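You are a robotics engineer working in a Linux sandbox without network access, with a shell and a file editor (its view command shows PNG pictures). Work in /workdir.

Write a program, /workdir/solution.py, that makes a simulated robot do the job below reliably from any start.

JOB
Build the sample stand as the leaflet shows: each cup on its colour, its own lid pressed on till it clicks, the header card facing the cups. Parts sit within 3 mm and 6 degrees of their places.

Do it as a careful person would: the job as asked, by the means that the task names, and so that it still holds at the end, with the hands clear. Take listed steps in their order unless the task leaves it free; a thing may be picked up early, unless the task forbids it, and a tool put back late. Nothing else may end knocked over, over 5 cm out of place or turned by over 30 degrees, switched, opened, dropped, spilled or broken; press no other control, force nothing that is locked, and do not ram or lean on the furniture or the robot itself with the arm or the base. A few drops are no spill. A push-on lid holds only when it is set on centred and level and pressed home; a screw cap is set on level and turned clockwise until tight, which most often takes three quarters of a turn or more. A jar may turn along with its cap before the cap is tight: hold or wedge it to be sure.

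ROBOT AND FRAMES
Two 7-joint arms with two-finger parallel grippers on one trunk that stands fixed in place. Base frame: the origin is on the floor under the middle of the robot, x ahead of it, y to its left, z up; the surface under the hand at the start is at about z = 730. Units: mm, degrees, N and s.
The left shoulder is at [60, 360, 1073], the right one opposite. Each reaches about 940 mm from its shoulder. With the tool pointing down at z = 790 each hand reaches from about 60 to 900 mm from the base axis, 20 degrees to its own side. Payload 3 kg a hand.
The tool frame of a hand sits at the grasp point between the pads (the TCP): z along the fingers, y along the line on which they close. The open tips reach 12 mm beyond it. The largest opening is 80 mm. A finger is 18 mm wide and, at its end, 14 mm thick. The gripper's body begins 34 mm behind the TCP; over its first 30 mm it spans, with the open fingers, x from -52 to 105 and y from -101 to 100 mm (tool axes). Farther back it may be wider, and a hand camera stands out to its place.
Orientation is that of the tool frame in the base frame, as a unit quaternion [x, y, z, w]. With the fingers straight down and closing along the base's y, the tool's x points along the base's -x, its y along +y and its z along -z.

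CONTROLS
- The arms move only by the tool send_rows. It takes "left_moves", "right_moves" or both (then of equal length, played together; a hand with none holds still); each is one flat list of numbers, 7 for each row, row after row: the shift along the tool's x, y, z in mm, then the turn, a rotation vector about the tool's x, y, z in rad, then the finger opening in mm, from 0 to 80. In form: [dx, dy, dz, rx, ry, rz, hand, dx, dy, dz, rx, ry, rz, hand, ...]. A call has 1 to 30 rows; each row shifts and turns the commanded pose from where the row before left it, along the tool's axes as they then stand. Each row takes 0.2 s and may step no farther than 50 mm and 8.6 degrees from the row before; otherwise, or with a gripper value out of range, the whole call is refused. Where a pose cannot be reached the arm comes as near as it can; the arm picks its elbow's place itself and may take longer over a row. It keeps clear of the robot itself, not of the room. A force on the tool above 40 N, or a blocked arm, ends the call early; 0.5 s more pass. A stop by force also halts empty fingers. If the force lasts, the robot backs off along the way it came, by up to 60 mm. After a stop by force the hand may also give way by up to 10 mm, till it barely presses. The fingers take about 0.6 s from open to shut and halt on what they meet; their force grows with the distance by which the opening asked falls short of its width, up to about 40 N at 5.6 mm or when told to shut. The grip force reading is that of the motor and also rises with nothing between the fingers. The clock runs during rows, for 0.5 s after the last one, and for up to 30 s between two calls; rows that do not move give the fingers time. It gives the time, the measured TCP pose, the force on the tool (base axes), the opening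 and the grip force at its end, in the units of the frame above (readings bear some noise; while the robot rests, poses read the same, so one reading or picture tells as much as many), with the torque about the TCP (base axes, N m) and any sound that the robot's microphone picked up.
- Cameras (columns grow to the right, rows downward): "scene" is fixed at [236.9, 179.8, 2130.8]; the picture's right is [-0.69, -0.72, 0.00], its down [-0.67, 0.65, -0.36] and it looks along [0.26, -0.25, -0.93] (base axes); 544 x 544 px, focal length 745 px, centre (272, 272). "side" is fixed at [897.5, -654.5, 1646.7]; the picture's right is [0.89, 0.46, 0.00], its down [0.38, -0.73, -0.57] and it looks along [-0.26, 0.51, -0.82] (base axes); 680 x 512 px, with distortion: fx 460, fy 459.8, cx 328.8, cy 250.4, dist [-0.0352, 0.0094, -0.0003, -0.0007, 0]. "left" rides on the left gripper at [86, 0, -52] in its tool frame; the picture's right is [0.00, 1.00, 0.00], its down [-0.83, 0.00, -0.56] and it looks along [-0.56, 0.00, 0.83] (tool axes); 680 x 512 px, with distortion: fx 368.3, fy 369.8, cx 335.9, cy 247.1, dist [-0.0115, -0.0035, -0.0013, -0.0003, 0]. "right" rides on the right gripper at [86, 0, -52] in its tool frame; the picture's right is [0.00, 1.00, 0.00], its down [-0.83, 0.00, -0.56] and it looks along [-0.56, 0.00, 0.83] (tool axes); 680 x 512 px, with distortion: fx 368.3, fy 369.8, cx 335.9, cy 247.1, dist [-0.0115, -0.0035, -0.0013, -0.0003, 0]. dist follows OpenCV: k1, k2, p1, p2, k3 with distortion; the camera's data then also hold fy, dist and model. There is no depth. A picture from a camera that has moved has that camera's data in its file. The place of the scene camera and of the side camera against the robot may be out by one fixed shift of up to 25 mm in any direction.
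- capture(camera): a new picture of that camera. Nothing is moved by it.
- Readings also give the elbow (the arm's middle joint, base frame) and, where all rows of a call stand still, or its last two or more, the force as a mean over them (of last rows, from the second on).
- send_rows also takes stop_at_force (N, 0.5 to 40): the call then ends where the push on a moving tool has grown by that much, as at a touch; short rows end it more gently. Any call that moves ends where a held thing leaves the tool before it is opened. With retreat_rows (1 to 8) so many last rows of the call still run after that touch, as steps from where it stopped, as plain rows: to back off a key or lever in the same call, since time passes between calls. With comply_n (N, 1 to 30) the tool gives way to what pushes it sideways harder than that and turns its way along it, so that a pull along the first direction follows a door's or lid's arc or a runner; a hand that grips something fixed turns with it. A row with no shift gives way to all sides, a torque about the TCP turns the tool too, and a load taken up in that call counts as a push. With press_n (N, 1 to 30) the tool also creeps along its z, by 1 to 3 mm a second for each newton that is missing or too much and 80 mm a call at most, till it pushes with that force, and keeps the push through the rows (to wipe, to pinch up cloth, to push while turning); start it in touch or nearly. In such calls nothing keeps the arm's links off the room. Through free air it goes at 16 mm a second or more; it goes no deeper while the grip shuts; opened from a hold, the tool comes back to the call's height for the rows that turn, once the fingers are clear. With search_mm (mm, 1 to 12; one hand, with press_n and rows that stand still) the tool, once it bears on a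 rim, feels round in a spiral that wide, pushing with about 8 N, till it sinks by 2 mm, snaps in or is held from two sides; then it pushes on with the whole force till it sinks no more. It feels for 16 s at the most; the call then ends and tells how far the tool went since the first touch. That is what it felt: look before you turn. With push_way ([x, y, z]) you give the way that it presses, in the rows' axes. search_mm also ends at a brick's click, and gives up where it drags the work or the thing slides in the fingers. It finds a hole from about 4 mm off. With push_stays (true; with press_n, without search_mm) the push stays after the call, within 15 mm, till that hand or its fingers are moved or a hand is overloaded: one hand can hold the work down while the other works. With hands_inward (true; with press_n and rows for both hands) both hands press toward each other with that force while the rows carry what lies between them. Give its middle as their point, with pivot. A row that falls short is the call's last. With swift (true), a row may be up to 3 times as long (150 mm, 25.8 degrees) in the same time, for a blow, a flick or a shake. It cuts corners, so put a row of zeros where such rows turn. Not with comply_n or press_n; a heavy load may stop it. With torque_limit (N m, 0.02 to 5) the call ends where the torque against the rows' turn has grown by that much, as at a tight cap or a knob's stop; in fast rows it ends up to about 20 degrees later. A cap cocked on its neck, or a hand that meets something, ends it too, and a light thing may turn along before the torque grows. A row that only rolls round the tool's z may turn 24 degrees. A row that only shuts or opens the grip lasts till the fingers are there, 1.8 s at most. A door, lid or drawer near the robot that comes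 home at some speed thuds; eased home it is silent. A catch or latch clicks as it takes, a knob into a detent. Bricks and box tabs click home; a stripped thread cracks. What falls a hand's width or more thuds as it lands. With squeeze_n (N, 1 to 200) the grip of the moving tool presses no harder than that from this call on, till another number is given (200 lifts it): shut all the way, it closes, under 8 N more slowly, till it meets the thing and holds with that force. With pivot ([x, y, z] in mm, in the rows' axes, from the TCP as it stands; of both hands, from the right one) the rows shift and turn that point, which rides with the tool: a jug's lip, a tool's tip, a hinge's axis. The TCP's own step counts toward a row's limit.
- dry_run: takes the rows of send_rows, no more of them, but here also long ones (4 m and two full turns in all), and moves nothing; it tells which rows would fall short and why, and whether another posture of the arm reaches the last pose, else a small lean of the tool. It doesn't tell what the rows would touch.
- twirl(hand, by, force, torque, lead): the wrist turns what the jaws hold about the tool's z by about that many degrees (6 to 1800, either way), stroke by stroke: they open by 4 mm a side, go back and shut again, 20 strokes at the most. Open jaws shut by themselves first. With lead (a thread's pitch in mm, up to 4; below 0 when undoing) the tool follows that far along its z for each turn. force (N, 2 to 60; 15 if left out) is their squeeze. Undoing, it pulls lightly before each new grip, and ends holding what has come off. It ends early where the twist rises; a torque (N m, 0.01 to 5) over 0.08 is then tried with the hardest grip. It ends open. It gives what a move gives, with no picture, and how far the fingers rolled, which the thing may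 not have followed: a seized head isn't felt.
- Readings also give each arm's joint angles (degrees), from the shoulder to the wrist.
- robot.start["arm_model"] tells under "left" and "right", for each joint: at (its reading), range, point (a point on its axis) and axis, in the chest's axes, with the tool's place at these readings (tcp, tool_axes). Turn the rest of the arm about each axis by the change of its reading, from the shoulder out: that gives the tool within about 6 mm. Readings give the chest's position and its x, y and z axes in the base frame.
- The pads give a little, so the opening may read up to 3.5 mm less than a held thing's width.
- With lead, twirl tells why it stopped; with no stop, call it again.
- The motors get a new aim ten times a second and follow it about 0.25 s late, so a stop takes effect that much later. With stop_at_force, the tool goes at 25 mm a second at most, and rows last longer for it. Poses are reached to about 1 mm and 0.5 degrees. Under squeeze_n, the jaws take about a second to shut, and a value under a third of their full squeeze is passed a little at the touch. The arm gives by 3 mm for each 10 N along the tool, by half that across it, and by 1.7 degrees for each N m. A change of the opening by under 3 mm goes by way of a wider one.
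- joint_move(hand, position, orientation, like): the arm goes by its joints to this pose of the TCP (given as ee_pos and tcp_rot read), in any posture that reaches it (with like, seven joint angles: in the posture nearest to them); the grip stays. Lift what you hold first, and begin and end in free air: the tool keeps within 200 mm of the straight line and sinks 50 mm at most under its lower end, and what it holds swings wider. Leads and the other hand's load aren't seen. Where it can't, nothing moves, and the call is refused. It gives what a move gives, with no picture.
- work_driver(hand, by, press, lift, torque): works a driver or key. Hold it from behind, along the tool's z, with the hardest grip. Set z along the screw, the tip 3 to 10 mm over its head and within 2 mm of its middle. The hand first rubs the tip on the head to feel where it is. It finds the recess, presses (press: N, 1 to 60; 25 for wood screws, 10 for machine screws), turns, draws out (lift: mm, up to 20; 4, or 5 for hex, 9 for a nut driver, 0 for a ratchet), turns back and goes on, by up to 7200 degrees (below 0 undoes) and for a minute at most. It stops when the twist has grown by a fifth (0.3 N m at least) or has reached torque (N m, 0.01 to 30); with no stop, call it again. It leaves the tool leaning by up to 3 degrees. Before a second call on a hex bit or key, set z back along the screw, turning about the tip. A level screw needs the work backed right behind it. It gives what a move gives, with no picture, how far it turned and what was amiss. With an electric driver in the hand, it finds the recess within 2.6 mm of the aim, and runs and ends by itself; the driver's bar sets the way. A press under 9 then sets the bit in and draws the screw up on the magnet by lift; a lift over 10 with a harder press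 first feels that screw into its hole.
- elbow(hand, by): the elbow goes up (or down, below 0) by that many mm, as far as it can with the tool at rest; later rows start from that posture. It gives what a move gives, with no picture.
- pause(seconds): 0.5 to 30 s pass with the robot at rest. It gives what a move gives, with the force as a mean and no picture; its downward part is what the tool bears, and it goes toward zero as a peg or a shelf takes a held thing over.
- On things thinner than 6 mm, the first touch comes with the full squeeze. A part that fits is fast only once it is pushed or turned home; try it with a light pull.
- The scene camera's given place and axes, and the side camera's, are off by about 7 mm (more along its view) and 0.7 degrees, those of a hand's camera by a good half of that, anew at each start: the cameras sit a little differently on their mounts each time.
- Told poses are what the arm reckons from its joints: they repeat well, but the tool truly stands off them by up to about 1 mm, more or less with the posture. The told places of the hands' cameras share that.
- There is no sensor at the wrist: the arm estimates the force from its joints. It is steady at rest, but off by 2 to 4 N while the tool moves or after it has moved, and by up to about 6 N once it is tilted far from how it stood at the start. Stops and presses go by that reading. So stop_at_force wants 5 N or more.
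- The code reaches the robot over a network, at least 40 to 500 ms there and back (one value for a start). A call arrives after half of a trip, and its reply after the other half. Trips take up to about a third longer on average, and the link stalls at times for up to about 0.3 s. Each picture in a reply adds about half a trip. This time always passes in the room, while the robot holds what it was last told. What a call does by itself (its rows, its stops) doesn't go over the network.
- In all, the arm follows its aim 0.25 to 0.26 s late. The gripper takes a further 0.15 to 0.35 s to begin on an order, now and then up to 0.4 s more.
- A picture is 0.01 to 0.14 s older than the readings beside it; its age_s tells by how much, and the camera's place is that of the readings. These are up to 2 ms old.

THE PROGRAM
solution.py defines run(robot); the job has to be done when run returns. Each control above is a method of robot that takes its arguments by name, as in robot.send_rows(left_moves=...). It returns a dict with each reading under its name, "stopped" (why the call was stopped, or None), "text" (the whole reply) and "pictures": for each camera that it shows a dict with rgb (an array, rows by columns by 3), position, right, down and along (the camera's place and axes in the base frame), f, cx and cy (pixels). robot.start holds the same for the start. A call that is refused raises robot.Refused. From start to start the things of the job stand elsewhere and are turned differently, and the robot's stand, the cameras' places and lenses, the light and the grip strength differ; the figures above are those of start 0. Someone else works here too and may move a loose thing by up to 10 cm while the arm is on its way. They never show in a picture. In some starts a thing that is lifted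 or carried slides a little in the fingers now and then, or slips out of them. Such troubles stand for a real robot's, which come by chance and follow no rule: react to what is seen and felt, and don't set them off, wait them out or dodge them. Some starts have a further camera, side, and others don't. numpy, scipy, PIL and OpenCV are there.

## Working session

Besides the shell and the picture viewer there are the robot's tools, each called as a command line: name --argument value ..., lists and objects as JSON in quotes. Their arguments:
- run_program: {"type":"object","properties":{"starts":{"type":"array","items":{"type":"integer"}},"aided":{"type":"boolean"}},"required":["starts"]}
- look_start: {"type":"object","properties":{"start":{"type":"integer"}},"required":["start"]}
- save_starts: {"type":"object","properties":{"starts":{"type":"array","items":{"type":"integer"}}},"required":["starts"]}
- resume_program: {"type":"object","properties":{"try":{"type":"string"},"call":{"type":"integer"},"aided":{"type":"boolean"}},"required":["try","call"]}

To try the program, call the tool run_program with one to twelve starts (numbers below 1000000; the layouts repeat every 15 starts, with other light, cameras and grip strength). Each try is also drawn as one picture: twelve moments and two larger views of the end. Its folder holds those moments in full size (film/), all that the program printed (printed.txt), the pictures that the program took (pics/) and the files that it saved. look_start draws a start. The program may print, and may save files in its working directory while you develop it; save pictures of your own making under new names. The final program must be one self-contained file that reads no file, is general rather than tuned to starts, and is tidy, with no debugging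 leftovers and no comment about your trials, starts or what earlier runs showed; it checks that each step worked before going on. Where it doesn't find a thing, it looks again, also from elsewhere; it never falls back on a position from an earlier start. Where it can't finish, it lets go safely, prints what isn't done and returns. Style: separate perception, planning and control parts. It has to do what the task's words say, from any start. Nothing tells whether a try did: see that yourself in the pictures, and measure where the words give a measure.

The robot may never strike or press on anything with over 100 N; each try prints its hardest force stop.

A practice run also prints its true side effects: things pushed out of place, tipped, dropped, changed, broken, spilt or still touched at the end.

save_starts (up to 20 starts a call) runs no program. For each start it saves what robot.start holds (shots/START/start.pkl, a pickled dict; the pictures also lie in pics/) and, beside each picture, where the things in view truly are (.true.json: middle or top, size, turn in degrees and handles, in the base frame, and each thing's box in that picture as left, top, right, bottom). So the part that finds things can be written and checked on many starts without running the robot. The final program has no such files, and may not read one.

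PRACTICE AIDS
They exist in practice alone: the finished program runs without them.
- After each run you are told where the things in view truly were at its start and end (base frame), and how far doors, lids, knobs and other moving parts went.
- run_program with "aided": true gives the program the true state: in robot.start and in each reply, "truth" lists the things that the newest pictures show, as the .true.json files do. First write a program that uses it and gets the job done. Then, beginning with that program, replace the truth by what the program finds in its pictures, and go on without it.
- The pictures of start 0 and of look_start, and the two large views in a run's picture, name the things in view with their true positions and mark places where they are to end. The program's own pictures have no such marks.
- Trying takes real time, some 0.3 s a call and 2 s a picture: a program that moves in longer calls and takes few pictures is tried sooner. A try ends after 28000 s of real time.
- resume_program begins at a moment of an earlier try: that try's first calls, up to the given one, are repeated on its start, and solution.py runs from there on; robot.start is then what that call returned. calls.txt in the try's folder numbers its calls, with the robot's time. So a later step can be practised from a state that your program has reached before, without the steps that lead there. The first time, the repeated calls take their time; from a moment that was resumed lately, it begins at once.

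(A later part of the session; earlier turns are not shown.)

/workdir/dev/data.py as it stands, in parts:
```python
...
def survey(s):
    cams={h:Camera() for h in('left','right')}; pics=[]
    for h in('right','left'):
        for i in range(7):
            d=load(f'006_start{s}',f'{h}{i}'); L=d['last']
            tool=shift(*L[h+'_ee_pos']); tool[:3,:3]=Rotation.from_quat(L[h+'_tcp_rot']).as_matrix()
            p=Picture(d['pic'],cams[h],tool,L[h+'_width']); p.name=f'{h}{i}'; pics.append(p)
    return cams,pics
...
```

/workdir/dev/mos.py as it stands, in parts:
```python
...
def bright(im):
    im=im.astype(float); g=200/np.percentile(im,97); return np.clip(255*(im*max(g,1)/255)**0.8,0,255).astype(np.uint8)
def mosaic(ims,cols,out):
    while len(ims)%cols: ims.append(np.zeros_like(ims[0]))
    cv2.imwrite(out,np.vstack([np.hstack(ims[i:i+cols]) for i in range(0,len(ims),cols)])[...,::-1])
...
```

```bash
cd /workdir; cat src/b_parts.py; cat src/c_vision.py
```

```text
# ======================================================================================
# The kit: each part's shape in its own frame, with z up from its underside
# ======================================================================================

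COLOURS = ('yellow', 'green', 'red', 'blue', 'black')
DOT_X = dict(zip(COLOURS, (-132.15, -74.05, -11.25, 55.3, 124.6)))
DOT_RADIUS = dict(zip(COLOURS, (18.9, 20.7, 22.8, 23.4, 23.9)))
HOLE_RADIUS = dict(zip(COLOURS, (18.1, 19.9, 22.0, 22.7, 23.3)))
CUP_HEIGHT = dict(zip(COLOURS, (42.0, 47.0, 50.0, 56.0, 64.0)))
CUP_RADIUS = dict(zip(COLOURS, (20.4, 22.7, 25.0, 26.4, 28.0)))
CUP_FOOT = dict(zip(COLOURS, (15.0, 16.85, 18.7, 19.5, 20.1)))
LID_RADIUS = dict(zip(COLOURS, (21.9, 24.2, 26.7, 27.9, 29.5)))
LID_HEIGHT, LID_SKIRT, LID_OVERLAP = 13.9, 5.2, 4.0
BASE_TOP, ROW_Y, MORTISE_X, MORTISE_FLOOR = 21.9, -6.95, 175.95, 11.0
SLOT_Y, SLOT_FLOOR = 34.1, 11.0
SHOULDER, UPRIGHT_HEIGHT, CROSS_HOLE_Z = 27.6, 54.7, 42.1
SHELF_THICKNESS = 8.8
PEG_SIDE, PEG_HALF = 8.8, 27.9
CARD_HEIGHT, CARD_BAND, CARD_SEAT = 114.5, 57.0, 6.1


def span(half, middle=0.0):
    return middle - half, middle + half


def base_shape():
    shape = Shape(4.0)
    pockets = [(span(9.5, x), span(24.5, ROW_Y), MORTISE_FLOOR) for x in span(MORTISE_X)]
    pockets.append((span(80.85), span(2.95, SLOT_Y), SLOT_FLOOR))
    shape.outline(span(197.85), span(46.85), (BASE_TOP,))
    for colour in COLOURS:
        shape.circle(DOT_X[colour], ROW_Y, BASE_TOP, DOT_RADIUS[colour])
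    shape.spacing = 2.0
    for xs, ys, _ in pockets:
        shape.outline(xs, ys, (BASE_TOP,))
    shape.solid(Convex.box(span(197.85), span(46.85), (0, BASE_TOP)),
                *(Convex.box(xs, ys, (floor, BASE_TOP + 1)) for xs, ys, floor in pockets))
    return shape


def shelf_shape():
    shape = Shape(3.0)
    faces, through = (0, SHELF_THICKNESS), (-1, SHELF_THICKNESS + 1)
    shape.outline(span(194.85), span(28.9), faces)
    hollows = []
    for x in span(MORTISE_X):
        shape.outline(span(10.0, x), span(11.5), faces)
        hollows.append(Convex.box(span(10.0, x), span(11.5), through))
    for colour in COLOURS:
        for z in faces:
            shape.circle(DOT_X[colour], 0, z, HOLE_RADIUS[colour], 40)
        hollows.append(Convex.cone(DOT_X[colour], 0, through, [HOLE_RADIUS[colour]] * 2, outer=True))
    shape.solid(Convex.box(span(194.85), span(28.9), faces), *hollows)
    return shape


def upright_shape():
    shape = Shape(1.8)
    thick, foot, tenon = 8.8, 23.75, 10.85
    profile = [(-foot, 0), (foot, 0), (foot, SHOULDER), (tenon, SHOULDER), (tenon, UPRIGHT_HEIGHT),
               (-tenon, UPRIGHT_HEIGHT), (-tenon, SHOULDER), (-foot, SHOULDER)]
    for a, b in zip(profile, profile[1:] + profile[:1]):
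        shape.line((-thick, *a), (thick, *a))
        for x in span(thick):
            shape.line((x, *a), (x, *b))
    for y in span(tenon):
        shape.outline(span(5.3), (y,), span(5.25, CROSS_HOLE_Z))
    shape.solid(Convex.box(span(thick), span(foot), (0, SHOULDER)))
    shape.solid(Convex.box(span(thick), span(tenon), (0, UPRIGHT_HEIGHT)),
                Convex.box(span(5.3), span(tenon + 1), span(5.25, CROSS_HOLE_Z)))
    return shape


def peg_shape():
    shape = Shape(1.3)
    half, nose, straight = PEG_SIDE / 2, 3.2, PEG_HALF - 3.1
    for x, z in itertools.product((-1, 1), repeat=2):
        shape.line((x * half, -straight, half + z * half), (x * half, straight, half + z * half))
        for y in (-1, 1):
            shape.line((x * half, y * straight, half + z * half), (x * nose, y * PEG_HALF, half + z * nose))
    for y in span(PEG_HALF):
        shape.outline(span(nose), (y,), span(nose, half))
    shape.solid(Convex.box(span(half), span(straight), (0, PEG_SIDE)))
    shape.solid(Convex.box(span(nose), span(PEG_HALF), span(nose, half)))
    return shape


def cup_wall(colour, z):
    """The radius of a cup's wall at a height."""
    return np.interp(z, (0, CUP_HEIGHT[colour] - 2.5), (CUP_FOOT[colour], CUP_RADIUS[colour] - 1.4))


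def cup_shape(colour):
    shape = Shape(2.5)
    height, radius = CUP_HEIGHT[colour], CUP_RADIUS[colour]
    for z in (0, 0.355 * height, 0.662 * height):
        shape.circle(0, 0, z, cup_wall(colour, z), 40)
    shape.tube(height - 0.9, radius - 0.95, 0.95)
    shape.cone((0, height - 2.5), (CUP_FOOT[colour], cup_wall(colour, height)))
    return shape


def lid_shape(colour):
    shape = Shape(2.5)
    radius = LID_RADIUS[colour]
    neck, crown = radius - 3.45, radius - 4.15
    for z, r in ((0, radius), (LID_SKIRT, radius), (LID_SKIRT, neck), (LID_HEIGHT, crown)):
        shape.circle(0, 0, z, r, 56)
    shape.cone((0, LID_SKIRT), (radius, radius))
    shape.cone((LID_SKIRT, LID_HEIGHT), (neck, crown))
    return shape


def card_shape():
    """The header card; its print faces -y."""
    shape = Shape(3.0)
    size = span(79.7), span(2.5), (0, CARD_HEIGHT)
    shape.outline(*size)
    shape.line((-79.7, -2.5, CARD_BAND), (79.7, -2.5, CARD_BAND))
    shape.solid(Convex.box(*size))
    return shape


def holder_shape():
    """The wooden foot in which the card stands at first."""
    shape = Shape(2.5)
    blocks = [(span(25.0), (0, CARD_SEAT))] + [((side * 3.0, side * 19.0), (CARD_SEAT, 21.0)) for side in (-1, 1)]
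    for ys, zs in blocks:
        shape.outline(span(39.9), ys, zs)
        shape.solid(Convex.box(span(39.9), ys, zs))
    return shape


def finger_shape(opening):
    """The two fingers in the tool frame, with the edges that the hand's own camera sees."""
    shape = Shape(1.0)
    front, tip, heel = 9.6, 9.4, -4.8
    for side in (-1, 1):
        face, inner, back, outer = (side * (opening / 2 + y) for y in (-0.5, 2.5, 8.85, 13.6))
        shape.line((front, inner, tip), (front, back, tip))
        shape.line((front, back, tip - 1), (front, back, heel))
        shape.line((front, outer, tip - 2), (front, outer, heel))
        shape.line((-front, inner, heel), (-front, back, heel))
        shape.line((-front, back, heel), (front, back, heel))
        shape.solid(Convex.box(span(9.8), (face, outer + side), (heel - 0.5, 11)))
        shape.solid(Convex.box(span(11), (back - side, side * (opening / 2 + 27)), (-36, heel)))
    return shape


# ======================================================================================
# Perception: pictures, and fitting shapes to their edges
# ======================================================================================

FIXED = 1e-3


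class Camera:
    """What is known of one hand's camera."""

    def __init__(self):
        self.mounts = []
        self.correction = np.eye(4)
        self.table_tint = None

    @property
    def told_mount(self):
        return twist(np.median(self.mounts, axis=0))


class Picture:
    """One picture of a hand camera."""

    def __init__(self, data, camera, tool, opening):
        self.camera, self.opening = camera, opening
        self.told = shift(*data['position'])
        self.told[:3, :3] = Rotation.from_matrix(np.array([data['right'], data['down'], data['along']]).T).as_matrix()
        camera.mounts.append(untwist(inverse(tool) @ self.told))
        self.tool = self.told @ inverse(camera.told_mount)
        self.nudge = np.eye(4)
        self.focal = np.array([data['f'], data.get('fy', data['f'])])
        self.centre = np.array([data['cx'], data['cy']]) - 0.4
        self.distortion = np.array(data.get('dist', np.zeros(5)), float)
        self.rgb = np.asarray(data['rgb'])
        self.smooth = cv2.GaussianBlur(self.rgb.astype(np.float32), (0, 0), 0.8)
        self.size = np.array(self.rgb.shape[1::-1])
        self.grain = np.median(np.linalg.norm(self.smooth[::4, 1:] - self.smooth[::4, :-1], axis=2))
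        self.fingers = finger_shape(opening)

    @property
    def pose(self):
        return self.told @ self.nudge @ self.camera.correction

    @property
    def eye(self):
        return self.pose[:3, 3]

    @property
    def hand(self):
        """The pose of the tool that carries the camera."""
        return self.told @ self.nudge @ inverse(self.told) @ self.tool

    def project(self, points):
        """Pixels of points in the base frame, and whether they lie in the picture."""
        local = apply(inverse(self.pose), points)
        depth = np.maximum(local[..., 2], 1.0)
        x, y = (np.clip(local[..., i] / depth, -1.5, 1.5) for i in (0, 1))
        k1, k2, p1, p2, k3 = self.distortion
        r2 = x * x + y * y
        radial = 1 + r2 * (k1 + r2 * (k2 + r2 * k3))
        bent = np.stack([x * radial + 2 * p1 * x * y + p2 * (r2 + 2 * x * x),
                         y * radial + p1 * (r2 + 2 * y * y) + 2 * p2 * x * y], -1)
        pixels = bent * self.focal + self.centre
        return pixels, (local[..., 2] > 20) & np.all((pixels > 4) & (pixels < self.size - 5), axis=-1)

    def on_level(self, pixels, z):
        """Where the rays through these pixels meet a level plane."""
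        matrix = np.array([[self.focal[0], 0, self.centre[0]], [0, self.focal[1], self.centre[1]], [0, 0, 1]])
        plain = cv2.undistortPoints(np.array(pixels, float).reshape(-1, 1, 2), matrix, self.distortion)[:, 0]
        rays = np.c_[plain, np.ones(len(plain))] @ self.pose[:3, :3].T
        return self.eye + rays * (z - self.eye[2]) / np.minimum(rays[:, 2:], -1e-3)

    def covered(self, points, others, grow=0.6):
        """Which points lie behind the fingers or behind other (shape, pose) pairs."""
        hidden = np.zeros(len(points), bool)
        for shape, pose in [(self.fingers, self.hand), *others]:
            into = inverse(pose)
            free = np.flatnonzero(~hidden)
            hidden[free] = shape.hides(apply(into, points[free]), apply(into, self.eye), grow)
        return hidden


def sample(image, pixels):
    pixels = np.asarray(pixels, np.float32)
    flat_pixels = pixels.reshape(-1, 2)
    padded = np.resize(flat_pixels, (-(-len(flat_pixels) // 1024), 1024, 2))
    values = cv2.remap(image, padded, None, cv2.INTER_LINEAR, borderMode=cv2.BORDER_REPLICATE)
    return values.reshape(-1, *image.shape[2:])[:len(flat_pixels)].reshape(pixels.shape[:-1] + image.shape[2:])


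class Outline:
    """The edge points of a shape that a picture should show."""

    def __init__(self, picture, shape, pose, others=(), own_fingers=False):
        self.picture = picture
        eye = apply(inverse(pose), picture.eye)
        points, tangents = shape.edges(eye)
        keep = np.flatnonzero(picture.project(apply(pose, points))[1])
        self.total = len(keep)
        if not own_fingers:
            keep = keep[~shape.hides(points[keep], eye)]
            keep = keep[~picture.covered(apply(pose, points[keep]), others)]
        self.points, self.tangents = points[keep], tangents[keep]

    def __len__(self):
        return len(self.points)

    def place(self, pose):
        """The points in the base frame, their pixels, and the edges' normals in the picture."""
        points = apply(pose, self.points)
        pixels = self.picture.project(points)[0]
        along = self.picture.project(points + 0.2 * self.tangents @ pose[:3, :3].T)[0] - pixels
        along /= np.linalg.norm(along, axis=1, keepdims=True) + 1e-9
        return points, pixels, np.c_[-along[:, 1], along[:, 0]]

    def match(self, pose, reach):
        """Looks across each edge, so many pixels to either side, for the edge in the picture."""
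        picture = self.picture
        points, pixels, normals = self.place(pose)
        steps = np.arange(-reach - 1, reach + 1.01, 0.5)
        across = pixels[:, None] + steps[:, None] * normals[:, None]
        along = np.c_[normals[:, 1], -normals[:, 0]][:, None]
        profile = np.mean([sample(picture.smooth, across + k * along) for k in (-1.6, 0, 1.6)], axis=0)
        slope = np.linalg.norm(profile[:, 2:] - profile[:, :-2], axis=2)
        steps = steps[1:-1]
        peaks = np.zeros_like(slope)
        peaks[:, 1:-1] = slope[:, 1:-1] * ((slope[:, 1:-1] >= slope[:, 2:]) & (slope[:, 1:-1] > slope[:, :-2]))
        floor = 1.3 * picture.grain + 0.012 * profile.mean((1, 2))
        contrast = np.maximum(peaks / floor[:, None] - 1, 0)
        best = np.argmax(np.sqrt(np.minimum(contrast, 8)) * np.exp(-(steps / reach) ** 2), axis=1)
        rows, best = np.arange(len(best)), best.clip(1, len(steps) - 2)
        before, peak, after = (slope[rows, best + k] for k in (-1, 0, 1))
        error = steps[best] + np.clip(0.25 * (before - after) / np.minimum(before - 2 * peak + after, -1e-6), -0.3, 0.3)
        certainty = np.clip(contrast[rows, best] / 2, 0, 1)

        local = apply(inverse(picture.pose), points)
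        scaled = normals * picture.focal / local[:, 2:]
        pull = np.c_[scaled, -(scaled * local[:, :2]).sum(1) / local[:, 2]] @ picture.pose[:3, :3].T
        weight = certainty / (1 + (error / (0.25 * reach)) ** 2) ** 2
        return Matches(points, pull, error, weight, (certainty > 0.15) & (np.abs(error) < 1.0))


@dataclass
class Matches:
    """Edge points with their offsets in pixels, and the pixels per mm by which a shift moves them."""
    points: np.ndarray
    pull: np.ndarray
    error: np.ndarray
    weight: np.ndarray
    hit: np.ndarray

    def jacobian(self, frame):
        """How the offsets answer to a small twist of the points in this frame."""
        pull = self.pull @ frame[:3, :3]
        return np.c_[pull, np.radians(np.cross(apply(inverse(frame), self.points), pull))]


@dataclass
class Fit:
    pose: np.ndarray
    agreement: float
    points: int

    def good(self, agreement=0.55, points=25):
        return self.agreement >= agreement and self.points >= points


def edge_score(outline, pose, moves):
    """How well the outline lies on the picture's edges after each of these shifts."""
    picture = outline.picture
    points, pixels, normals = outline.place(pose)
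    pick = slice(None, None, max(1, len(points) // 160))
    points, pixels, normals = points[pick], pixels[pick], normals[pick]
    rates = np.stack([picture.project(points + axis)[0] - pixels for axis in np.eye(3)])
    moved = pixels + np.tensordot(moves, rates, 1)
    ahead, behind = sample(picture.smooth, moved + 1.2 * normals), sample(picture.smooth, moved - 1.2 * normals)
    floor = 4 * picture.grain + 0.06 * (ahead + behind).mean(-1)
    step = np.linalg.norm(ahead - behind, axis=-1) / floor
    return (step ** 2 / (1 + step ** 2)).mean(1) * len(outline)


def grid(reach, step, axes=np.eye(3)[:2]):
    ticks = np.arange(-reach, reach + step / 2, step)
    return np.array(list(itertools.product(ticks, repeat=len(axes)))) @ axes


def snap(shape, poses, pictures, moves, others=()):
    """Of these poses, each with each of the shifts, the one that fits the pictures best."""
    best, best_score = poses[0], -1.0
    for pose in poses:
        outlines = [o for o in (Outline(p, shape, pose, others) for p in pictures) if len(o) > 8]
        if outlines:
            scores = sum(edge_score(o, pose, moves) for o in outlines) / (sum(map(len, outlines)) + 10)
            if scores.max() > best_score:
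                best, best_score = shift(*moves[scores.argmax()]) @ pose, scores.max()
    return best


def refine(shape, pose, pictures, spread, others=(), reaches=(5, 3.5, 2.5, 2, 2), frame=None):
    """Fits a pose to the pictures' edges. The spread (mm and degrees, in the frame, by default the
    shape's own) is how far each of its six freedoms is expected to be off."""
    frame = pose if frame is None else frame
    stiffness, change = 1 / np.square(spread), np.zeros(6)
    fitted, matches = pose, []
    for index, reach in enumerate(reaches):
        if index in (0, 2):
            outlines = [o for o in (Outline(p, shape, fitted, others) for p in pictures) if len(o) > 8]
        if not outlines:
            return Fit(pose, 0.0, 0)
        normal, drive = np.diag(stiffness), -stiffness * change
        matches = [outline.match(fitted, reach) for outline in outlines]
        for match in matches:
            jacobian = match.jacobian(frame @ twist(change))
            normal = normal + jacobian.T @ (jacobian * match.weight[:, None])
            drive = drive + jacobian.T @ (match.weight * match.error)
        change = change + np.linalg.solve(normal, drive)
        fitted = frame @ twist(change) @ inverse(frame) @ pose
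    hits = np.concatenate([match.hit for match in matches])
    return Fit(fitted, hits.mean(), len(hits))


def calibrate_on_fingers(camera, pictures):
    """Finds the camera's shift on its mount from where its pictures show the fingers."""
    camera.correction = np.eye(4)
    for reach, step in ((12, 0.8), (0.8, 0.2)):
        moves = grid(reach, step, np.eye(3))
        score = 0
        for picture in pictures:
            outline = Outline(picture, picture.fingers, picture.hand, own_fingers=True)
            score = score + edge_score(outline, picture.hand, -moves @ picture.pose[:3, :3].T)
        camera.correction = camera.correction @ shift(*moves[np.argmax(score)])


def adjust(pictures, things, reaches=(6, 4, 3, 2, 2)):
    """Fits the cameras' mounts, the things on the table and the table's height to all pictures at once.
    Returns the change of that height."""
    cameras = list({id(p.camera): p.camera for p in pictures}.values())
    spreads = ([[5, 5, 5, 0.6, 0.6, 0.6]] * len(cameras) + [[0.35, 0.35, 0.35, 0.04, 0.04, 0.04]] * len(pictures)
               + [[5, 5, FIXED, FIXED, FIXED, 5]] * len(things) + [[FIXED, FIXED, 5, FIXED, FIXED, FIXED]])
    stiffness = 1 / np.square(np.ravel(spreads))
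    slot = {id(item): 6 * i + np.arange(6) for i, item in enumerate([*cameras, *pictures, *things, None])}
    change = np.zeros(len(stiffness))
    for item in cameras:
        change[slot[id(item)]] = untwist(item.correction)
    for item in pictures:
        change[slot[id(item)]] = untwist(item.nudge)
    for index, reach in enumerate(reaches):
        if index in (0, 2):
            outlines = [(None, Outline(p, p.fingers, p.hand, own_fingers=True)) for p in pictures]
            outlines += [(t, Outline(p, t.shape, t.pose, blockers(p, t.shape, t.pose, things, t)))
                         for p in pictures for t in things if p.project(t.pose[:3, 3])[1] or t.radius > 100]
        normal, drive = np.diag(stiffness), -stiffness * change
        for thing, outline in outlines:
            picture = outline.picture
            if len(outline) < 12:
                continue
            match = outline.match(picture.hand if thing is None else thing.pose, reach)
            blocks = [(picture.camera, -match.jacobian(picture.pose))]
            if thing is not None:
                blocks += [(picture, -match.jacobian(picture.told)), (thing, match.jacobian(thing.pose)),
                           (None, match.jacobian(np.eye(4)))]
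            columns = np.concatenate([slot[id(item)] for item, _ in blocks])
            jacobian = np.hstack([block for _, block in blocks])
            weight = match.weight * min(1.0, 150 / len(outline)) * (0.3 if thing is None else 1.0)
            normal[np.ix_(columns, columns)] += jacobian.T @ (jacobian * weight[:, None])
            drive[columns] += jacobian.T @ (weight * match.error)
        step = np.linalg.solve(normal, drive)
        change += step
        for item in cameras:
            item.correction = item.correction @ twist(step[slot[id(item)]])
        for item in pictures:
            item.nudge = item.nudge @ twist(step[slot[id(item)]])
        for item in things:
            item.pose = shift(z=step[-4]) @ item.pose @ twist(step[slot[id(item)]])
    return change[-4]


def blockers(picture, shape, pose, things, itself=None):
    """The (shape, pose) pairs of those things that may stand between the camera and a shape."""
    corners = shape.corners()
    middle = apply(pose, corners.mean(0)) - picture.eye
    distance = np.linalg.norm(middle)
    spread = np.arctan2(np.linalg.norm(corners - corners.mean(0), axis=1).max(), distance)
    found = []
    for thing in things:
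        if thing is not itself and thing.pose is not None:
            other = thing.middle - picture.eye
            angle = np.arccos(np.clip(other @ middle / np.linalg.norm(other) / distance, -1, 1))
            if angle < spread + np.arcsin(min(1.0, thing.radius / np.linalg.norm(other))):
                found.append((thing.shape, thing.pose))
    return found
```

```bash
cd /workdir; cat dev/lib0.py dev/mos.py dev/tr.py dev/data.py dev/build.sh; cat solution.py | tail -50
```

```text
import numpy as np, cv2, pickle, time
from scipy.spatial.transform import Rotation as Rot
DOWN = np.diag([-1.0, 1.0, -1.0])
def Rz(d): return Rot.from_euler('z', d, degrees=True).as_matrix()
def Ry(d): return Rot.from_euler('y', d, degrees=True).as_matrix()
def Rx(d): return Rot.from_euler('x', d, degrees=True).as_matrix()
class B:
    def __init__(s, robot):
        s.r = robot; s.last = robot.start; s.w = {h: robot.start[h+'_width'] for h in ('left','right')}
        s.w = {h:min(80,v) for h,v in s.w.items()}
        s.n=0
    def pose(s, h):
        return np.array(s.last[h+'_ee_pos'], float), Rot.from_quat(s.last[h+'_tcp_rot']).as_matrix()
    def rows(s, h, p, R, w=None, step=45, turn=8):
        p0, R0 = s.pose(h)
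        if w is not None: s.w[h] = w
        rv = Rot.from_matrix(R0.T @ R).as_rotvec()
        n = int(max(1, np.ceil(np.linalg.norm(p-p0)/step), np.ceil(np.degrees(np.linalg.norm(rv))/turn)))
        out = []; Rc = R0
        for i in range(n):
            out.append(list(Rc.T @ (p-p0)/n) + list(rv/n) + [s.w[h]])
            Rc = Rc @ Rot.from_rotvec(rv/n).as_matrix()
        return out
    def send(s,h,rows,**k):
        for i in range(0,len(rows),30):
            s.last = s.r.send_rows(**{h+'_moves':[float(v) for r in rows[i:i+30] for v in r]}, **k)
            if s.last['stopped']: print('STOP',s.last['stopped']); break
        return s.last
    def go(s, h, p, R=None, w=None, step=45, **k):
        p=np.array(p,float)
        if R is None: R=s.pose(h)[1]
        s.send(h,s.rows(h,p,R,w,step),**k)
        q,Q=s.pose(h)
        print(h,'go',p.round(1),'err',(q-p).round(1),np.degrees(Rot.from_matrix(Q@R.T).as_rotvec()).round(2),'F',s.last[h+'_ft_force'],'w',s.last[h+'_width'],'t',s.last['time_s'],list(s.last.get('pictures',{})))
        return s.last
    def cap(s,c,name=None):
        r=s.r.capture(camera=c); p=r['pictures'][c]
        s.n+=1
        pickle.dump(dict(pic=p,rd={k:v for k,v in r.items() if k!='pictures'},last={k:v for k,v in s.last.items() if k not in('pictures','arm_model')}),open(f'{name or s.n}.pkl','wb'))
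        return p
CAM=np.array([86.,0,-52]); ALONG=np.array([-0.563,0,0.8265])
def view(target,dist,R):
    return np.array(target,float)-R@(CAM+ALONG*dist)
import sys,pickle,cv2,numpy as np
def load(run,n): return pickle.load(open(f'/workdir/runs/{run}/{n}.pkl','rb'))
def bright(im):
    im=im.astype(float); g=200/np.percentile(im,97); return np.clip(255*(im*max(g,1)/255)**0.8,0,255).astype(np.uint8)
def mosaic(ims,cols,out):
    while len(ims)%cols: ims.append(np.zeros_like(ims[0]))
    cv2.imwrite(out,np.vstack([np.hstack(ims[i:i+cols]) for i in range(0,len(ims),cols)])[...,::-1])
if __name__=='__main__':
    run=sys.argv[1]; out=sys.argv[2]
    mosaic([bright(load(run,n)['pic']['rgb']) for n in sys.argv[3:]],2,out)
import json,glob,pickle,numpy as np
def truth(s):
    out={}
    seen=[]
    for f in sorted(glob.glob(f'/workdir/shots/{s}/pics/*.true.json')):
        for t in json.load(open(f))['things']:
            t=dict(t); t.pop('box',None)
            if t not in seen: seen.append(t)
    return seen
if __name__=='__main__':
  for s in range(15):
    st=pickle.load(open(f'/workdir/shots/{s}/start.pkl','rb'))
    print('==',s,st['left_ee_pos'],st['right_ee_pos'],list(st['pictures']), st['pictures']['scene']['position'], st['chest position'])
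    for t in sorted(truth(s),key=lambda t:t['name'][::-1]):
        print('  ',t['name'].ljust(20),[int(v) for v in t['centre']],[int(v) for v in t['size']],t['yaw'],t['tilt'], {k:v for k,v in t.items() if k not in('name','centre','size','yaw','tilt','foot_top_z')} or '')
from core import *
import pickle,glob,os
from tr import truth
from mos import load,bright,mosaic
np.set_printoptions(precision=2,suppress=True,linewidth=200)
STARTS=[0,1,2,3,4,6,7,10,11,14]
def survey(s):
    cams={h:Camera() for h in('left','right')}; pics=[]
    for h in('right','left'):
        for i in range(7):
            d=load(f'006_start{s}',f'{h}{i}'); L=d['last']
            tool=shift(*L[h+'_ee_pos']); tool[:3,:3]=Rotation.from_quat(L[h+'_tcp_rot']).as_matrix()
            p=Picture(d['pic'],cams[h],tool,L[h+'_width']); p.name=f'{h}{i}'; pics.append(p)
    return cams,pics
def true_things(s):
    out=[]
    for t in truth(s%15):
        w=t['name'].split(); kind={'base':'base','shelf':'shelf','upright':'upright','peg':'peg','card':'card','cup':'cup','lid':'lid'}[w[-1]]
        out.append((kind,w[0] if kind in('cup','lid') else None,flat(*t['centre'][:2],730+(6.1 if kind=='card' else 0),t['yaw'])))
    return out
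def overlay(p,items,scale=2):
    im=cv2.resize(bright(p.rgb),None,fx=scale,fy=scale,interpolation=cv2.INTER_CUBIC)
    for shape,pose,*oth in items:
        o=Outline(p,shape,pose,oth[0] if oth else ())
        if len(o)<1: continue
        m=o.match(pose,2)
        for u,h in zip(o.place(pose)[1],m.hit): cv2.circle(im,tuple(((u+.5)*scale*4-2).astype(int)),4,(0,255,255) if h else (255,0,0),-1,cv2.LINE_AA,2)
    return im
#!/bin/bash
# build.sh [extra dev file]: concatenates the modules
cd /workdir; cat src/[a-y]_*.py > dev/core.py
if [ -n "$1" ]; then cat dev/core.py "$@" > solution.py; else cp dev/core.py solution.py; fi
python3 -m py_compile solution.py
def Ry(d): return Rot.from_euler('y', d, degrees=True).as_matrix()
def Rx(d): return Rot.from_euler('x', d, degrees=True).as_matrix()
class B:
    def __init__(s, robot):
        s.r = robot; s.last = robot.start; s.w = {h: robot.start[h+'_width'] for h in ('left','right')}
        s.w = {h:min(80,v) for h,v in s.w.items()}
        s.n=0
    def pose(s, h):
        return np.array(s.last[h+'_ee_pos'], float), Rot.from_quat(s.last[h+'_tcp_rot']).as_matrix()
    def rows(s, h, p, R, w=None, step=45, turn=8):
        p0, R0 = s.pose(h)
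        if w is not None: s.w[h] = w
        rv = Rot.from_matrix(R0.T @ R).as_rotvec()
        n = int(max(1, np.ceil(np.linalg.norm(p-p0)/step), np.ceil(np.degrees(np.linalg.norm(rv))/turn)))
        out = []; Rc = R0
        for i in range(n):
            out.append(list(Rc.T @ (p-p0)/n) + list(rv/n) + [s.w[h]])
            Rc = Rc @ Rot.from_rotvec(rv/n).as_matrix()
        return out
    def send(s,h,rows,**k):
        for i in range(0,len(rows),30):
            s.last = s.r.send_rows(**{h+'_moves':[float(v) for r in rows[i:i+30] for v in r]}, **k)
            if s.last['stopped']: print('STOP',s.last['stopped']); break
        return s.last
    def go(s, h, p, R=None, w=None, step=45, **k):
        p=np.array(p,float)
        if R is None: R=s.pose(h)[1]
        s.send(h,s.rows(h,p,R,w,step),**k)
        q,Q=s.pose(h)
        print(h,'go',p.round(1),'err',(q-p).round(1),np.degrees(Rot.from_matrix(Q@R.T).as_rotvec()).round(2),'F',s.last[h+'_ft_force'],'w',s.last[h+'_width'],'t',s.last['time_s'],list(s.last.get('pictures',{})))
        return s.last
    def cap(s,c,name=None):
        r=s.r.capture(camera=c); p=r['pictures'][c]
        s.n+=1
        pickle.dump(dict(pic=p,rd={k:v for k,v in r.items() if k!='pictures'},last={k:v for k,v in s.last.items() if k not in('pictures','arm_model')}),open(f'{name or s.n}.pkl','wb'))
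        return p
CAM=np.array([86.,0,-52]); ALONG=np.array([-0.563,0,0.8265])
def view(target,dist,R):
    return np.array(target,float)-R@(CAM+ALONG*dist)
def run(robot):
    b=B(robot); t=time.time()
    def goy(h,p,yaw):
        R=Rz(yaw)@DOWN
        b.send(h,b.rows(h,np.array(p,float),R))
    goy('left',[400,520,1020],0)
    for h,s in (('right',-1),('left',1)):
        for i,(x,y,z,yaw) in enumerate([(400,400,1000,0),(400,110,1000,0),(650,110,1000,0),(650,400,1000,0),(810,430,1040,90),(560,300,960,90),(660,170,980,165)]):
            goy(h,[x,s*y,z],-s*yaw); b.cap(h,f'{h}{i}')
        goy(h,[400,s*520,1020],0)
    print('real',round(time.time()-t))
```

View /workdir/start0/pics/000_scene.png

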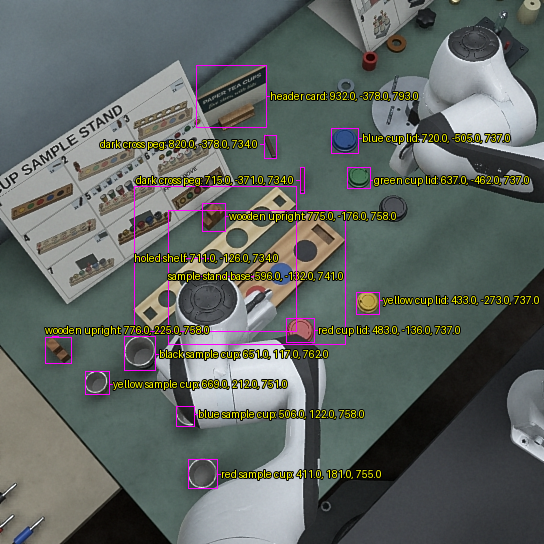

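```bash
cd /workdir/dev; python3 tr.py | cut -c1-110 | head -150
```

```text
== 0 [483.1, 48.7, 1026.7] [509.9, -464.2, 1008.2] ['scene', 'right', 'left', 'side'] [ 236.9  179.8 2130.8] [
   red cup lid          [483, -136, 737] [54, 54, 14] -143.0 0 
   blue cup lid         [720, -505, 737] [57, 57, 14] -113.0 0 
   green cup lid        [637, -462, 737] [49, 49, 14] -15.0 0 
   yellow cup lid       [433, -273, 737] [45, 45, 14] 142.0 0 
   header card          [932, -378, 793] [160, 5, 115] -103.0 0 
   sample stand base    [596, -132, 741] [396, 94, 22] -89.0 0 
   holed shelf          [711, -126, 734] [390, 58, 9] -90.0 0 
   dark cross peg       [715, -371, 734] [9, 56, 9] 46.0 0 
   dark cross peg       [820, -378, 734] [9, 56, 9] 66.0 0 
   red sample cup       [411, 181, 755] [50, 50, 50] 42.0 0 
   blue sample cup      [506, 122, 758] [53, 53, 56] 125.0 0 
   black sample cup     [651, 117, 762] [56, 56, 64] -179.0 0 
   green sample cup     [393, -62, 753] [46, 46, 47] 42.0 0 
   yellow sample cup    [669, 212, 751] [41, 41, 42] 154.0 0 
   wooden upright       [776, 225, 758] [18, 48, 55] -89.0 0 
   wooden upright       [775, -176, 758] [18, 48, 55] 3.0 0 
== 1 [492.6, 284.8, 1080.1] [579.0, -162.9, 1047.2] ['scene', 'right', 'left', 'side'] [ 349.3 -237.2 1844.4] 
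   red cup lid          [481, -199, 737] [54, 54, 14] -158.0 0 
   blue cup lid         [502, -338, 737] [57, 57, 14] 143.0 0 
   green cup lid        [885, -328, 737] [49, 49, 14] 149.0 0 
   yellow cup lid       [457, 40, 737] [45, 45, 14] 128.0 0 
   header card          [777, -165, 793] [160, 5, 115] -65.0 0 
   sample stand base    [589, 65, 741] [396, 94, 22] -90.0 0 
   holed shelf          [686, 112, 734] [390, 58, 9] -91.0 0 
   dark cross peg       [509, 130, 734] [9, 56, 9] -22.0 0 
   dark cross peg       [699, -128, 734] [9, 56, 9] -42.0 0 
   red sample cup       [853, 389, 755] [50, 50, 50] -37.0 0 
   blue sample cup      [633, 499, 758] [53, 53, 56] -6.0 0 
   black sample cup     [354, 184, 762] [56, 56, 64] -29.0 0 
   green sample cup     [469, 312, 753] [46, 46, 47] -171.0 0 
   yellow sample cup    [609, 385, 751] [41, 41, 42] 52.0 0 
   wooden upright       [752, 366, 758] [18, 48, 55] 84.0 0 
   wooden upright       [761, 246, 758] [18, 48, 55] -129.0 0 
== 2 [563.0, 187.9, 1060.1] [507.7, -248.6, 979.0] ['scene', 'right', 'left', 'side'] [ 391.6  260.  1819.6] [
   red cup lid          [671, -193, 737] [54, 54, 14] 73.0 0 
   blue cup lid         [363, -53, 737] [57, 57, 14] 76.0 0 
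   green cup lid        [602, -290, 737] [49, 49, 14] -21.0 0 
   yellow cup lid       [757, -310, 737] [45, 45, 14] -84.0 0 
   header card          [816, -211, 793] [160, 5, 115] -101.0 0 
   sample stand base    [589, 65, 741] [396, 94, 22] -90.0 0 
   holed shelf          [697, 74, 734] [390, 58, 9] -93.0 0 
   dark cross peg       [419, 80, 734] [9, 56, 9] -69.0 0 
   dark cross peg       [516, -223, 734] [9, 56, 9] -82.0 0 
   red sample cup       [477, 428, 755] [50, 50, 50] -26.0 0 
   blue sample cup      [659, 347, 758] [53, 53, 56] -58.0 0 
   black sample cup     [853, 412, 762] [56, 56, 64] 28.0 0 
   green sample cup     [679, 475, 753] [46, 46, 47] -168.0 0 
   yellow sample cup    [370, 185, 751] [41, 41, 42] -3.0 0 
   wooden upright       [469, 208, 758] [18, 48, 55] 114.0 0 
   wooden upright       [756, 309, 758] [18, 48, 55] 41.0 0 
== 3 [480.9, 63.0, 1012.7] [554.1, -357.5, 1015.3] ['scene', 'right', 'left', 'side'] [ 719.8 -130.5 1809.8] [
   red cup lid          [512, -460, 737] [54, 54, 14] 46.0 0 
   blue cup lid         [767, -334, 737] [57, 57, 14] -66.0 0 
   green cup lid        [665, -462, 737] [49, 49, 14] 79.0 0 
   yellow cup lid       [454, -283, 737] [45, 45, 14] 89.0 0 
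   header card          [879, -357, 793] [160, 5, 115] -120.0 0 
   sample stand base    [452, -13, 741] [396, 94, 22] 38.0 0 
   holed shelf          [712, -85, 734] [390, 58, 9] -90.0 0 
   dark cross peg       [650, -223, 734] [9, 56, 9] -164.0 0 
   dark cross peg       [695, -331, 734] [9, 56, 9] 6.0 0 
   red sample cup       [788, 79, 755] [50, 50, 50] -168.0 0 
   blue sample cup      [661, 270, 758] [53, 53, 56] 51.0 0 
   black sample cup     [480, 229, 762] [56, 56, 64] 129.0 0 
   green sample cup     [695, 166, 753] [46, 46, 47] -137.0 0 
   yellow sample cup    [866, 247, 751] [41, 41, 42] 37.0 0 
   wooden upright       [572, 215, 758] [18, 48, 55] 72.0 0 
   wooden upright       [778, 227, 758] [18, 48, 55] -130.0 0 
== 4 [639.7, 196.5, 1042.4] [538.8, -314.3, 1022.8] ['scene', 'right', 'left', 'side'] [ 893.5 -258.7 1717.8] 
   red cup lid          [618, -302, 737] [54, 54, 14] 36.0 0 
   blue cup lid         [790, -86, 737] [57, 57, 14] -1.0 0 
   green cup lid        [585, -410, 737] [49, 49, 14] -19.0 0 
   yellow cup lid       [519, -290, 737] [45, 45, 14] -89.0 0 
   header card          [834, -326, 793] [160, 5, 115] -99.0 0 
   sample stand base    [554, -31, 741] [396, 94, 22] -77.0 0 
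   holed shelf          [694, -24, 734] [390, 58, 9] -89.0 0 
   dark cross peg       [924, -240, 734] [9, 56, 9] -70.0 0 
   dark cross peg       [915, -295, 734] [9, 56, 9] 114.0 0 
   red sample cup       [773, 330, 755] [50, 50, 50] -23.0 0 
   blue sample cup      [657, 254, 758] [53, 53, 56] -7.0 0 
   black sample cup     [376, 185, 762] [56, 56, 64] -126.0 0 
   green sample cup     [507, 230, 753] [46, 46, 47] 137.0 0 
   yellow sample cup    [659, 331, 751] [41, 41, 42] -125.0 0 
   wooden upright       [775, 190, 758] [18, 48, 55] 165.0 0 
   wooden upright       [769, 56, 758] [18, 48, 55] -55.0 0 
== 5 [611.6, 141.5, 1040.1] [591.3, -338.4, 987.4] ['scene', 'right', 'left', 'side'] [ 865.7  331.3 2091. ] [
   red cup lid          [651, -228, 737] [54, 54, 14] 86.0 0 
   blue cup lid         [748, -305, 737] [57, 57, 14] -146.0 0 
   green cup lid        [466, -320, 737] [49, 49, 14] -105.0 0 
   yellow cup lid       [493, -217, 737] [45, 45, 14] -29.0 0 
   header card          [875, -288, 793] [160, 5, 115] -85.0 0 
   sample stand base    [603, 19, 741] [396, 94, 22] -91.0 0 
   holed shelf          [705, 13, 734] [390, 58, 9] -89.0 0 
   dark cross peg       [794, -192, 734] [9, 56, 9] 18.0 0 
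   dark cross peg       [654, -387, 734] [9, 56, 9] 118.0 0 
   red sample cup       [856, 362, 755] [50, 50, 50] -179.0 0 
   blue sample cup      [666, 352, 758] [53, 53, 56] 110.0 0 
   black sample cup     [504, 162, 762] [56, 56, 64] -11.0 0 
   green sample cup     [480, 307, 753] [46, 46, 47] -15.0 0 
   yellow sample cup    [585, 323, 751] [41, 41, 42] -81.0 0 
   wooden upright       [775, 345, 758] [18, 48, 55] 107.0 0 
   wooden upright       [787, 21, 758] [18, 48, 55] 45.0 0 
== 6 [588.5, 152.0, 1017.0] [555.2, -276.6, 1017.9] ['scene', 'right', 'left', 'side'] [ 698.2  206.  1807.4] 
   red cup lid          [789, -39, 737] [54, 54, 14] -168.0 0 
   blue cup lid         [533, -310, 737] [57, 57, 14] -109.0 0 
   green cup lid        [633, -306, 737] [49, 49, 14] -91.0 0 
   yellow cup lid       [455, 0, 737] [45, 45, 14] -48.0 0 
   header card          [829, -329, 793] [160, 5, 115] -81.0 0 
   sample stand base    [586, -40, 741] [396, 94, 22] -91.0 0 
   holed shelf          [712, -35, 734] [390, 58, 9] -90.0 0 
   dark cross peg       [928, -304, 734] [9, 56, 9] -31.0 0 
   dark cross peg       [681, -385, 734] [9, 56, 9] 124.0 0 
   red sample cup       [664, 333, 755] [50, 50, 50] -150.0 0 
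   blue sample cup      [424, 168, 758] [53, 53, 56] 15.0 0 
   black sample cup     [549, 277, 762] [56, 56, 64] 77.0 0 
   green sample cup     [643, 223, 753] [46, 46, 47] 88.0 0 
   yellow sample cup    [796, 199, 751] [41, 41, 42] 168.0 0 
   wooden upright       [703, 219, 758] [18, 48, 55] -178.0 0 
   wooden upright       [776, 47, 758] [18, 48, 55] 177.0 0 
== 7 [580.3, 255.7, 988.2] [595.9, -291.0, 1035.9] ['scene', 'right', 'left', 'side'] [ 633.6  203.  1861. ] [
   red cup lid          [720, -194, 737] [54, 54, 14] -85.0 0 
   blue cup lid         [607, 139, 737] [57, 57, 14] -66.0 0 
   green cup lid        [372, -133, 737] [49, 49, 14] 19.0 0 
   yellow cup lid       [432, -366, 737] [45, 45, 14] -44.0 0 
   header card          [833, -168, 793] [160, 5, 115] -80.0 0 
   sample stand base    [493, 10, 741] [396, 94, 22] 94.0 0 
   holed shelf          [712, 65, 734] [390, 58, 9] -90.0 0 
   dark cross peg       [912, -151, 734] [9, 56, 9] 39.0 0 
   dark cross peg       [659, -83, 734] [9, 56, 9] -2.0 0 
   red sample cup       [777, 394, 755] [50, 50, 50] 33.0 0 
   blue sample cup      [394, 431, 758] [53, 53, 56] -97.0 0 
   black sample cup     [628, 380, 762] [56, 56, 64] 109.0 0 
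   green sample cup     [474, 335, 753] [46, 46, 47] 88.0 0 
   yellow sample cup    [789, 297, 751] [41, 41, 42] -36.0 0 
   wooden upright       [785, 123, 758] [18, 48, 55] -97.0 0 
   wooden upright       [681, 302, 758] [18, 48, 55] 116.0 0 
== 8 [487.9, 206.4, 997.8] [539.8, -301.5, 1007.6] ['scene', 'right', 'left', 'side'] [ 478.4   36.2 1842.1] [
   red cup lid          [428, -196, 737] [54, 54, 14] -117.0 0 
   blue cup lid         [630, -346, 737] [57, 57, 14] 89.0 0 
   green cup lid        [747, -324, 737] [49, 49, 14] 67.0 0 
   yellow cup lid       [459, -282, 737] [45, 45, 14] -125.0 0 
   header card          [881, -260, 793] [160, 5, 115] -85.0 0 
   sample stand base    [589, 15, 741] [396, 94, 22] -90.0 0 
   holed shelf          [703, -22, 734] [390, 58, 9] -90.0 0 
   dark cross peg       [782, 91, 734] [9, 56, 9] -96.0 0 
   dark cross peg       [778, -195, 734] [9, 56, 9] 178.0 0 
   red sample cup       [863, 345, 755] [50, 50, 50] -24.0 0 
   blue sample cup      [462, 263, 758] [53, 53, 56] -75.0 0 
   black sample cup     [545, 422, 762] [56, 56, 64] -43.0 0 
   green sample cup     [431, -6, 753] [46, 46, 47] 155.0 0 
```

```bash
cd /workdir/dev; python3 tr.py | cut -c1-110 | sed -n '151,260p' | awk '{$1=$1};1' | sed 's/\[[0-9]*, [0-9]*, [0-9]*\] \(-\?[0-9.]*\) 0$/\1/; s/sample //; s/cup lid/lid/; s/wooden //; s/dark cross //' | tr '\n' ';' | sed 's/==/\n==/g'; python3 - <<'E'
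from data import *
cams,pics=survey(6)
ims=[cv2.resize(bright(p.rgb),None,fx=.7,fy=.7,interpolation=cv2.INTER_AREA) for p in pics]
mosaic(ims,4,'a.png')
E
```

```text
yellow cup [645, 269, 751] -175.0;upright [781, 161, 758] -78.0;upright [658, 367, 758] 100.0;
== 9 [508.8, 150.9, 1025.1] [540.6, -320.1, 986.4] ['scene', 'right', 'left', 'side'] [ 406.5 270.8 1803. ] [;red lid [633, -204, 737] 83.0;blue lid [737, -266, 737] 53.0;green lid [489, -277, 737] -99.0;yellow lid [474, -139, 737] 72.0;header card [842, -241, 793] -88.0;stand base [613, 61, 741] -92.0;holed shelf [712, 65, 734] -90.0;peg [726, -176, 734] -179.0;peg [501, -48, 734] -118.0;red cup [787, 329, 755] -24.0;blue cup [599, 397, 758] -74.0;black cup [695, 333, 762] 125.0;green cup [500, 275, 753] 36.0;yellow cup [803, 435, 751] -156.0;upright [780, 113, 758] -146.0;upright [507, 161, 758] 85.0;
== 10 [604.5, 245.0, 1067.1] [511.9, -217.0, 1031.5] ['scene', 'right', 'left', 'side'] [ 483.5 326. 2187. ];red lid [757, -280, 737] 106.0;blue lid [770, -197, 737] 89.0;green lid [586, -305, 737] 70.0;yellow lid [399, -222, 737] -90.0;header card [868, -230, 793] -88.0;stand base [503, 31, 741] 99.0;holed shelf [661, 22, 734] -90.0;peg [765, 143, 734] -83.0;peg [571, -206, 734] -105.0;red cup [763, 296, 755] -167.0;blue cup [845, 445, 758] -100.0;black cup [596, 305, 762] -6.0;green cup [593, 421, 753] -105.0;yellow cup [709, 428, 751] 56.0;upright [671, 348, 758] -161.0;upright [770, -107, 758] 2.0;
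== 11 [593.8, 249.7, 1005.0] [553.3, -285.6, 1049.3] ['scene', 'right', 'left', 'side'] [ 704.3 -93.8 1802.2];red lid [685, -378, 737] 85.0;blue lid [385, -270, 737] 149.0;green lid [568, -241, 737] 37.0;yellow lid [655, -307, 737] 100.0;header card [820, -321, 793] -90.0;stand base [462, 64, 741] 48.0;holed shelf [704, -11, 734] -96.0;peg [772, 244, 734] 15.0;peg [887, -270, 734] 133.0;red cup [811, 331, 755] 83.0;blue cup [701, 380, 758] -89.0;black cup [594, 300, 762] 47.0;green cup [403, 308, 753] 68.0;yellow cup [505, 291, 751] 22.0;upright [723, 281, 758] -8.0;upright [789, 114, 758] -178.0;
== 12 [639.9, 220.6, 1023.7] [474.3, -324.0, 1056.7] ['scene', 'right', 'left', 'side'] [ 640.3 -58.1 1827.6];red lid [683, -299, 737] 98.0;blue lid [796, -313, 737] -114.0;green lid [678, -384, 737] 131.0;yellow lid [456, -288, 737] -83.0;header card [912, -245, 793] -69.0;stand base [493, -10, 741] 70.0;holed shelf [696, -43, 734] -92.0;peg [784, 38, 734] -110.0;peg [775, -195, 734] -27.0;red cup [815, 344, 755] -175.0;blue cup [558, 353, 758] -4.0;black cup [645, 404, 762] 171.0;green cup [561, 257, 753] 56.0;yellow cup [369, 329, 751] -116.0;upright [794, 109, 758] 166.0;upright [669, 244, 758] 21.0;
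== 13 [518.9, 61.0, 995.9] [429.5, -281.6, 980.8] ['scene', 'right', 'left', 'side'] [ 345.1 73.6 1851.1] [-;red lid [646, -390, 737] 62.0;blue lid [399, -288, 737] 150.0;green lid [739, -402, 737] 13.0;yellow lid [368, -167, 737] 56.0;header card [877, -358, 793] -87.0;stand base [598, -102, 741] -85.0;holed shelf [712, -85, 734] -90.0;peg [752, -319, 734] -46.0;peg [789, -254, 734] 127.0;red cup [719, 290, 755] -108.0;blue cup [437, 162, 758] 128.0;black cup [695, 180, 762] 161.0;green cup [451, -64, 753] 86.0;yellow cup [561, 238, 751] -127.0;upright [633, 283, 758] -149.0;upright [799, -39, 758] -47.0;
== 14 [620.6, 174.4, 988.7] [445.2, -265.3, 990.5] ['scene', 'right', 'left', 'side'] [ 635.5 -300. 1844.5] [;red lid [466, 26, 737] 59.0;blue lid [843, -417, 737] 97.0;green lid [776, -289, 737] -14.0;yellow lid [406, -100, 737] 159.0;header card [941, -252, 793] -120.0;stand base [607, -19, 741] -88.0;holed shelf [709, -30, 734] -89.0;peg [665, 225, 734] 8.0;peg [637, -323, 734] 65.0;red cup [689, 400, 755] 147.0;blue cup [512, 365, 758] 173.0;black cup [422, 186, 762] 26.0;green cup [467, 293, 753] 177.0;yellow cup [577, 259, 751] 78.0;upright [812, -149, 758] -78.0;upright [724, 228, 758] -21.0;
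```

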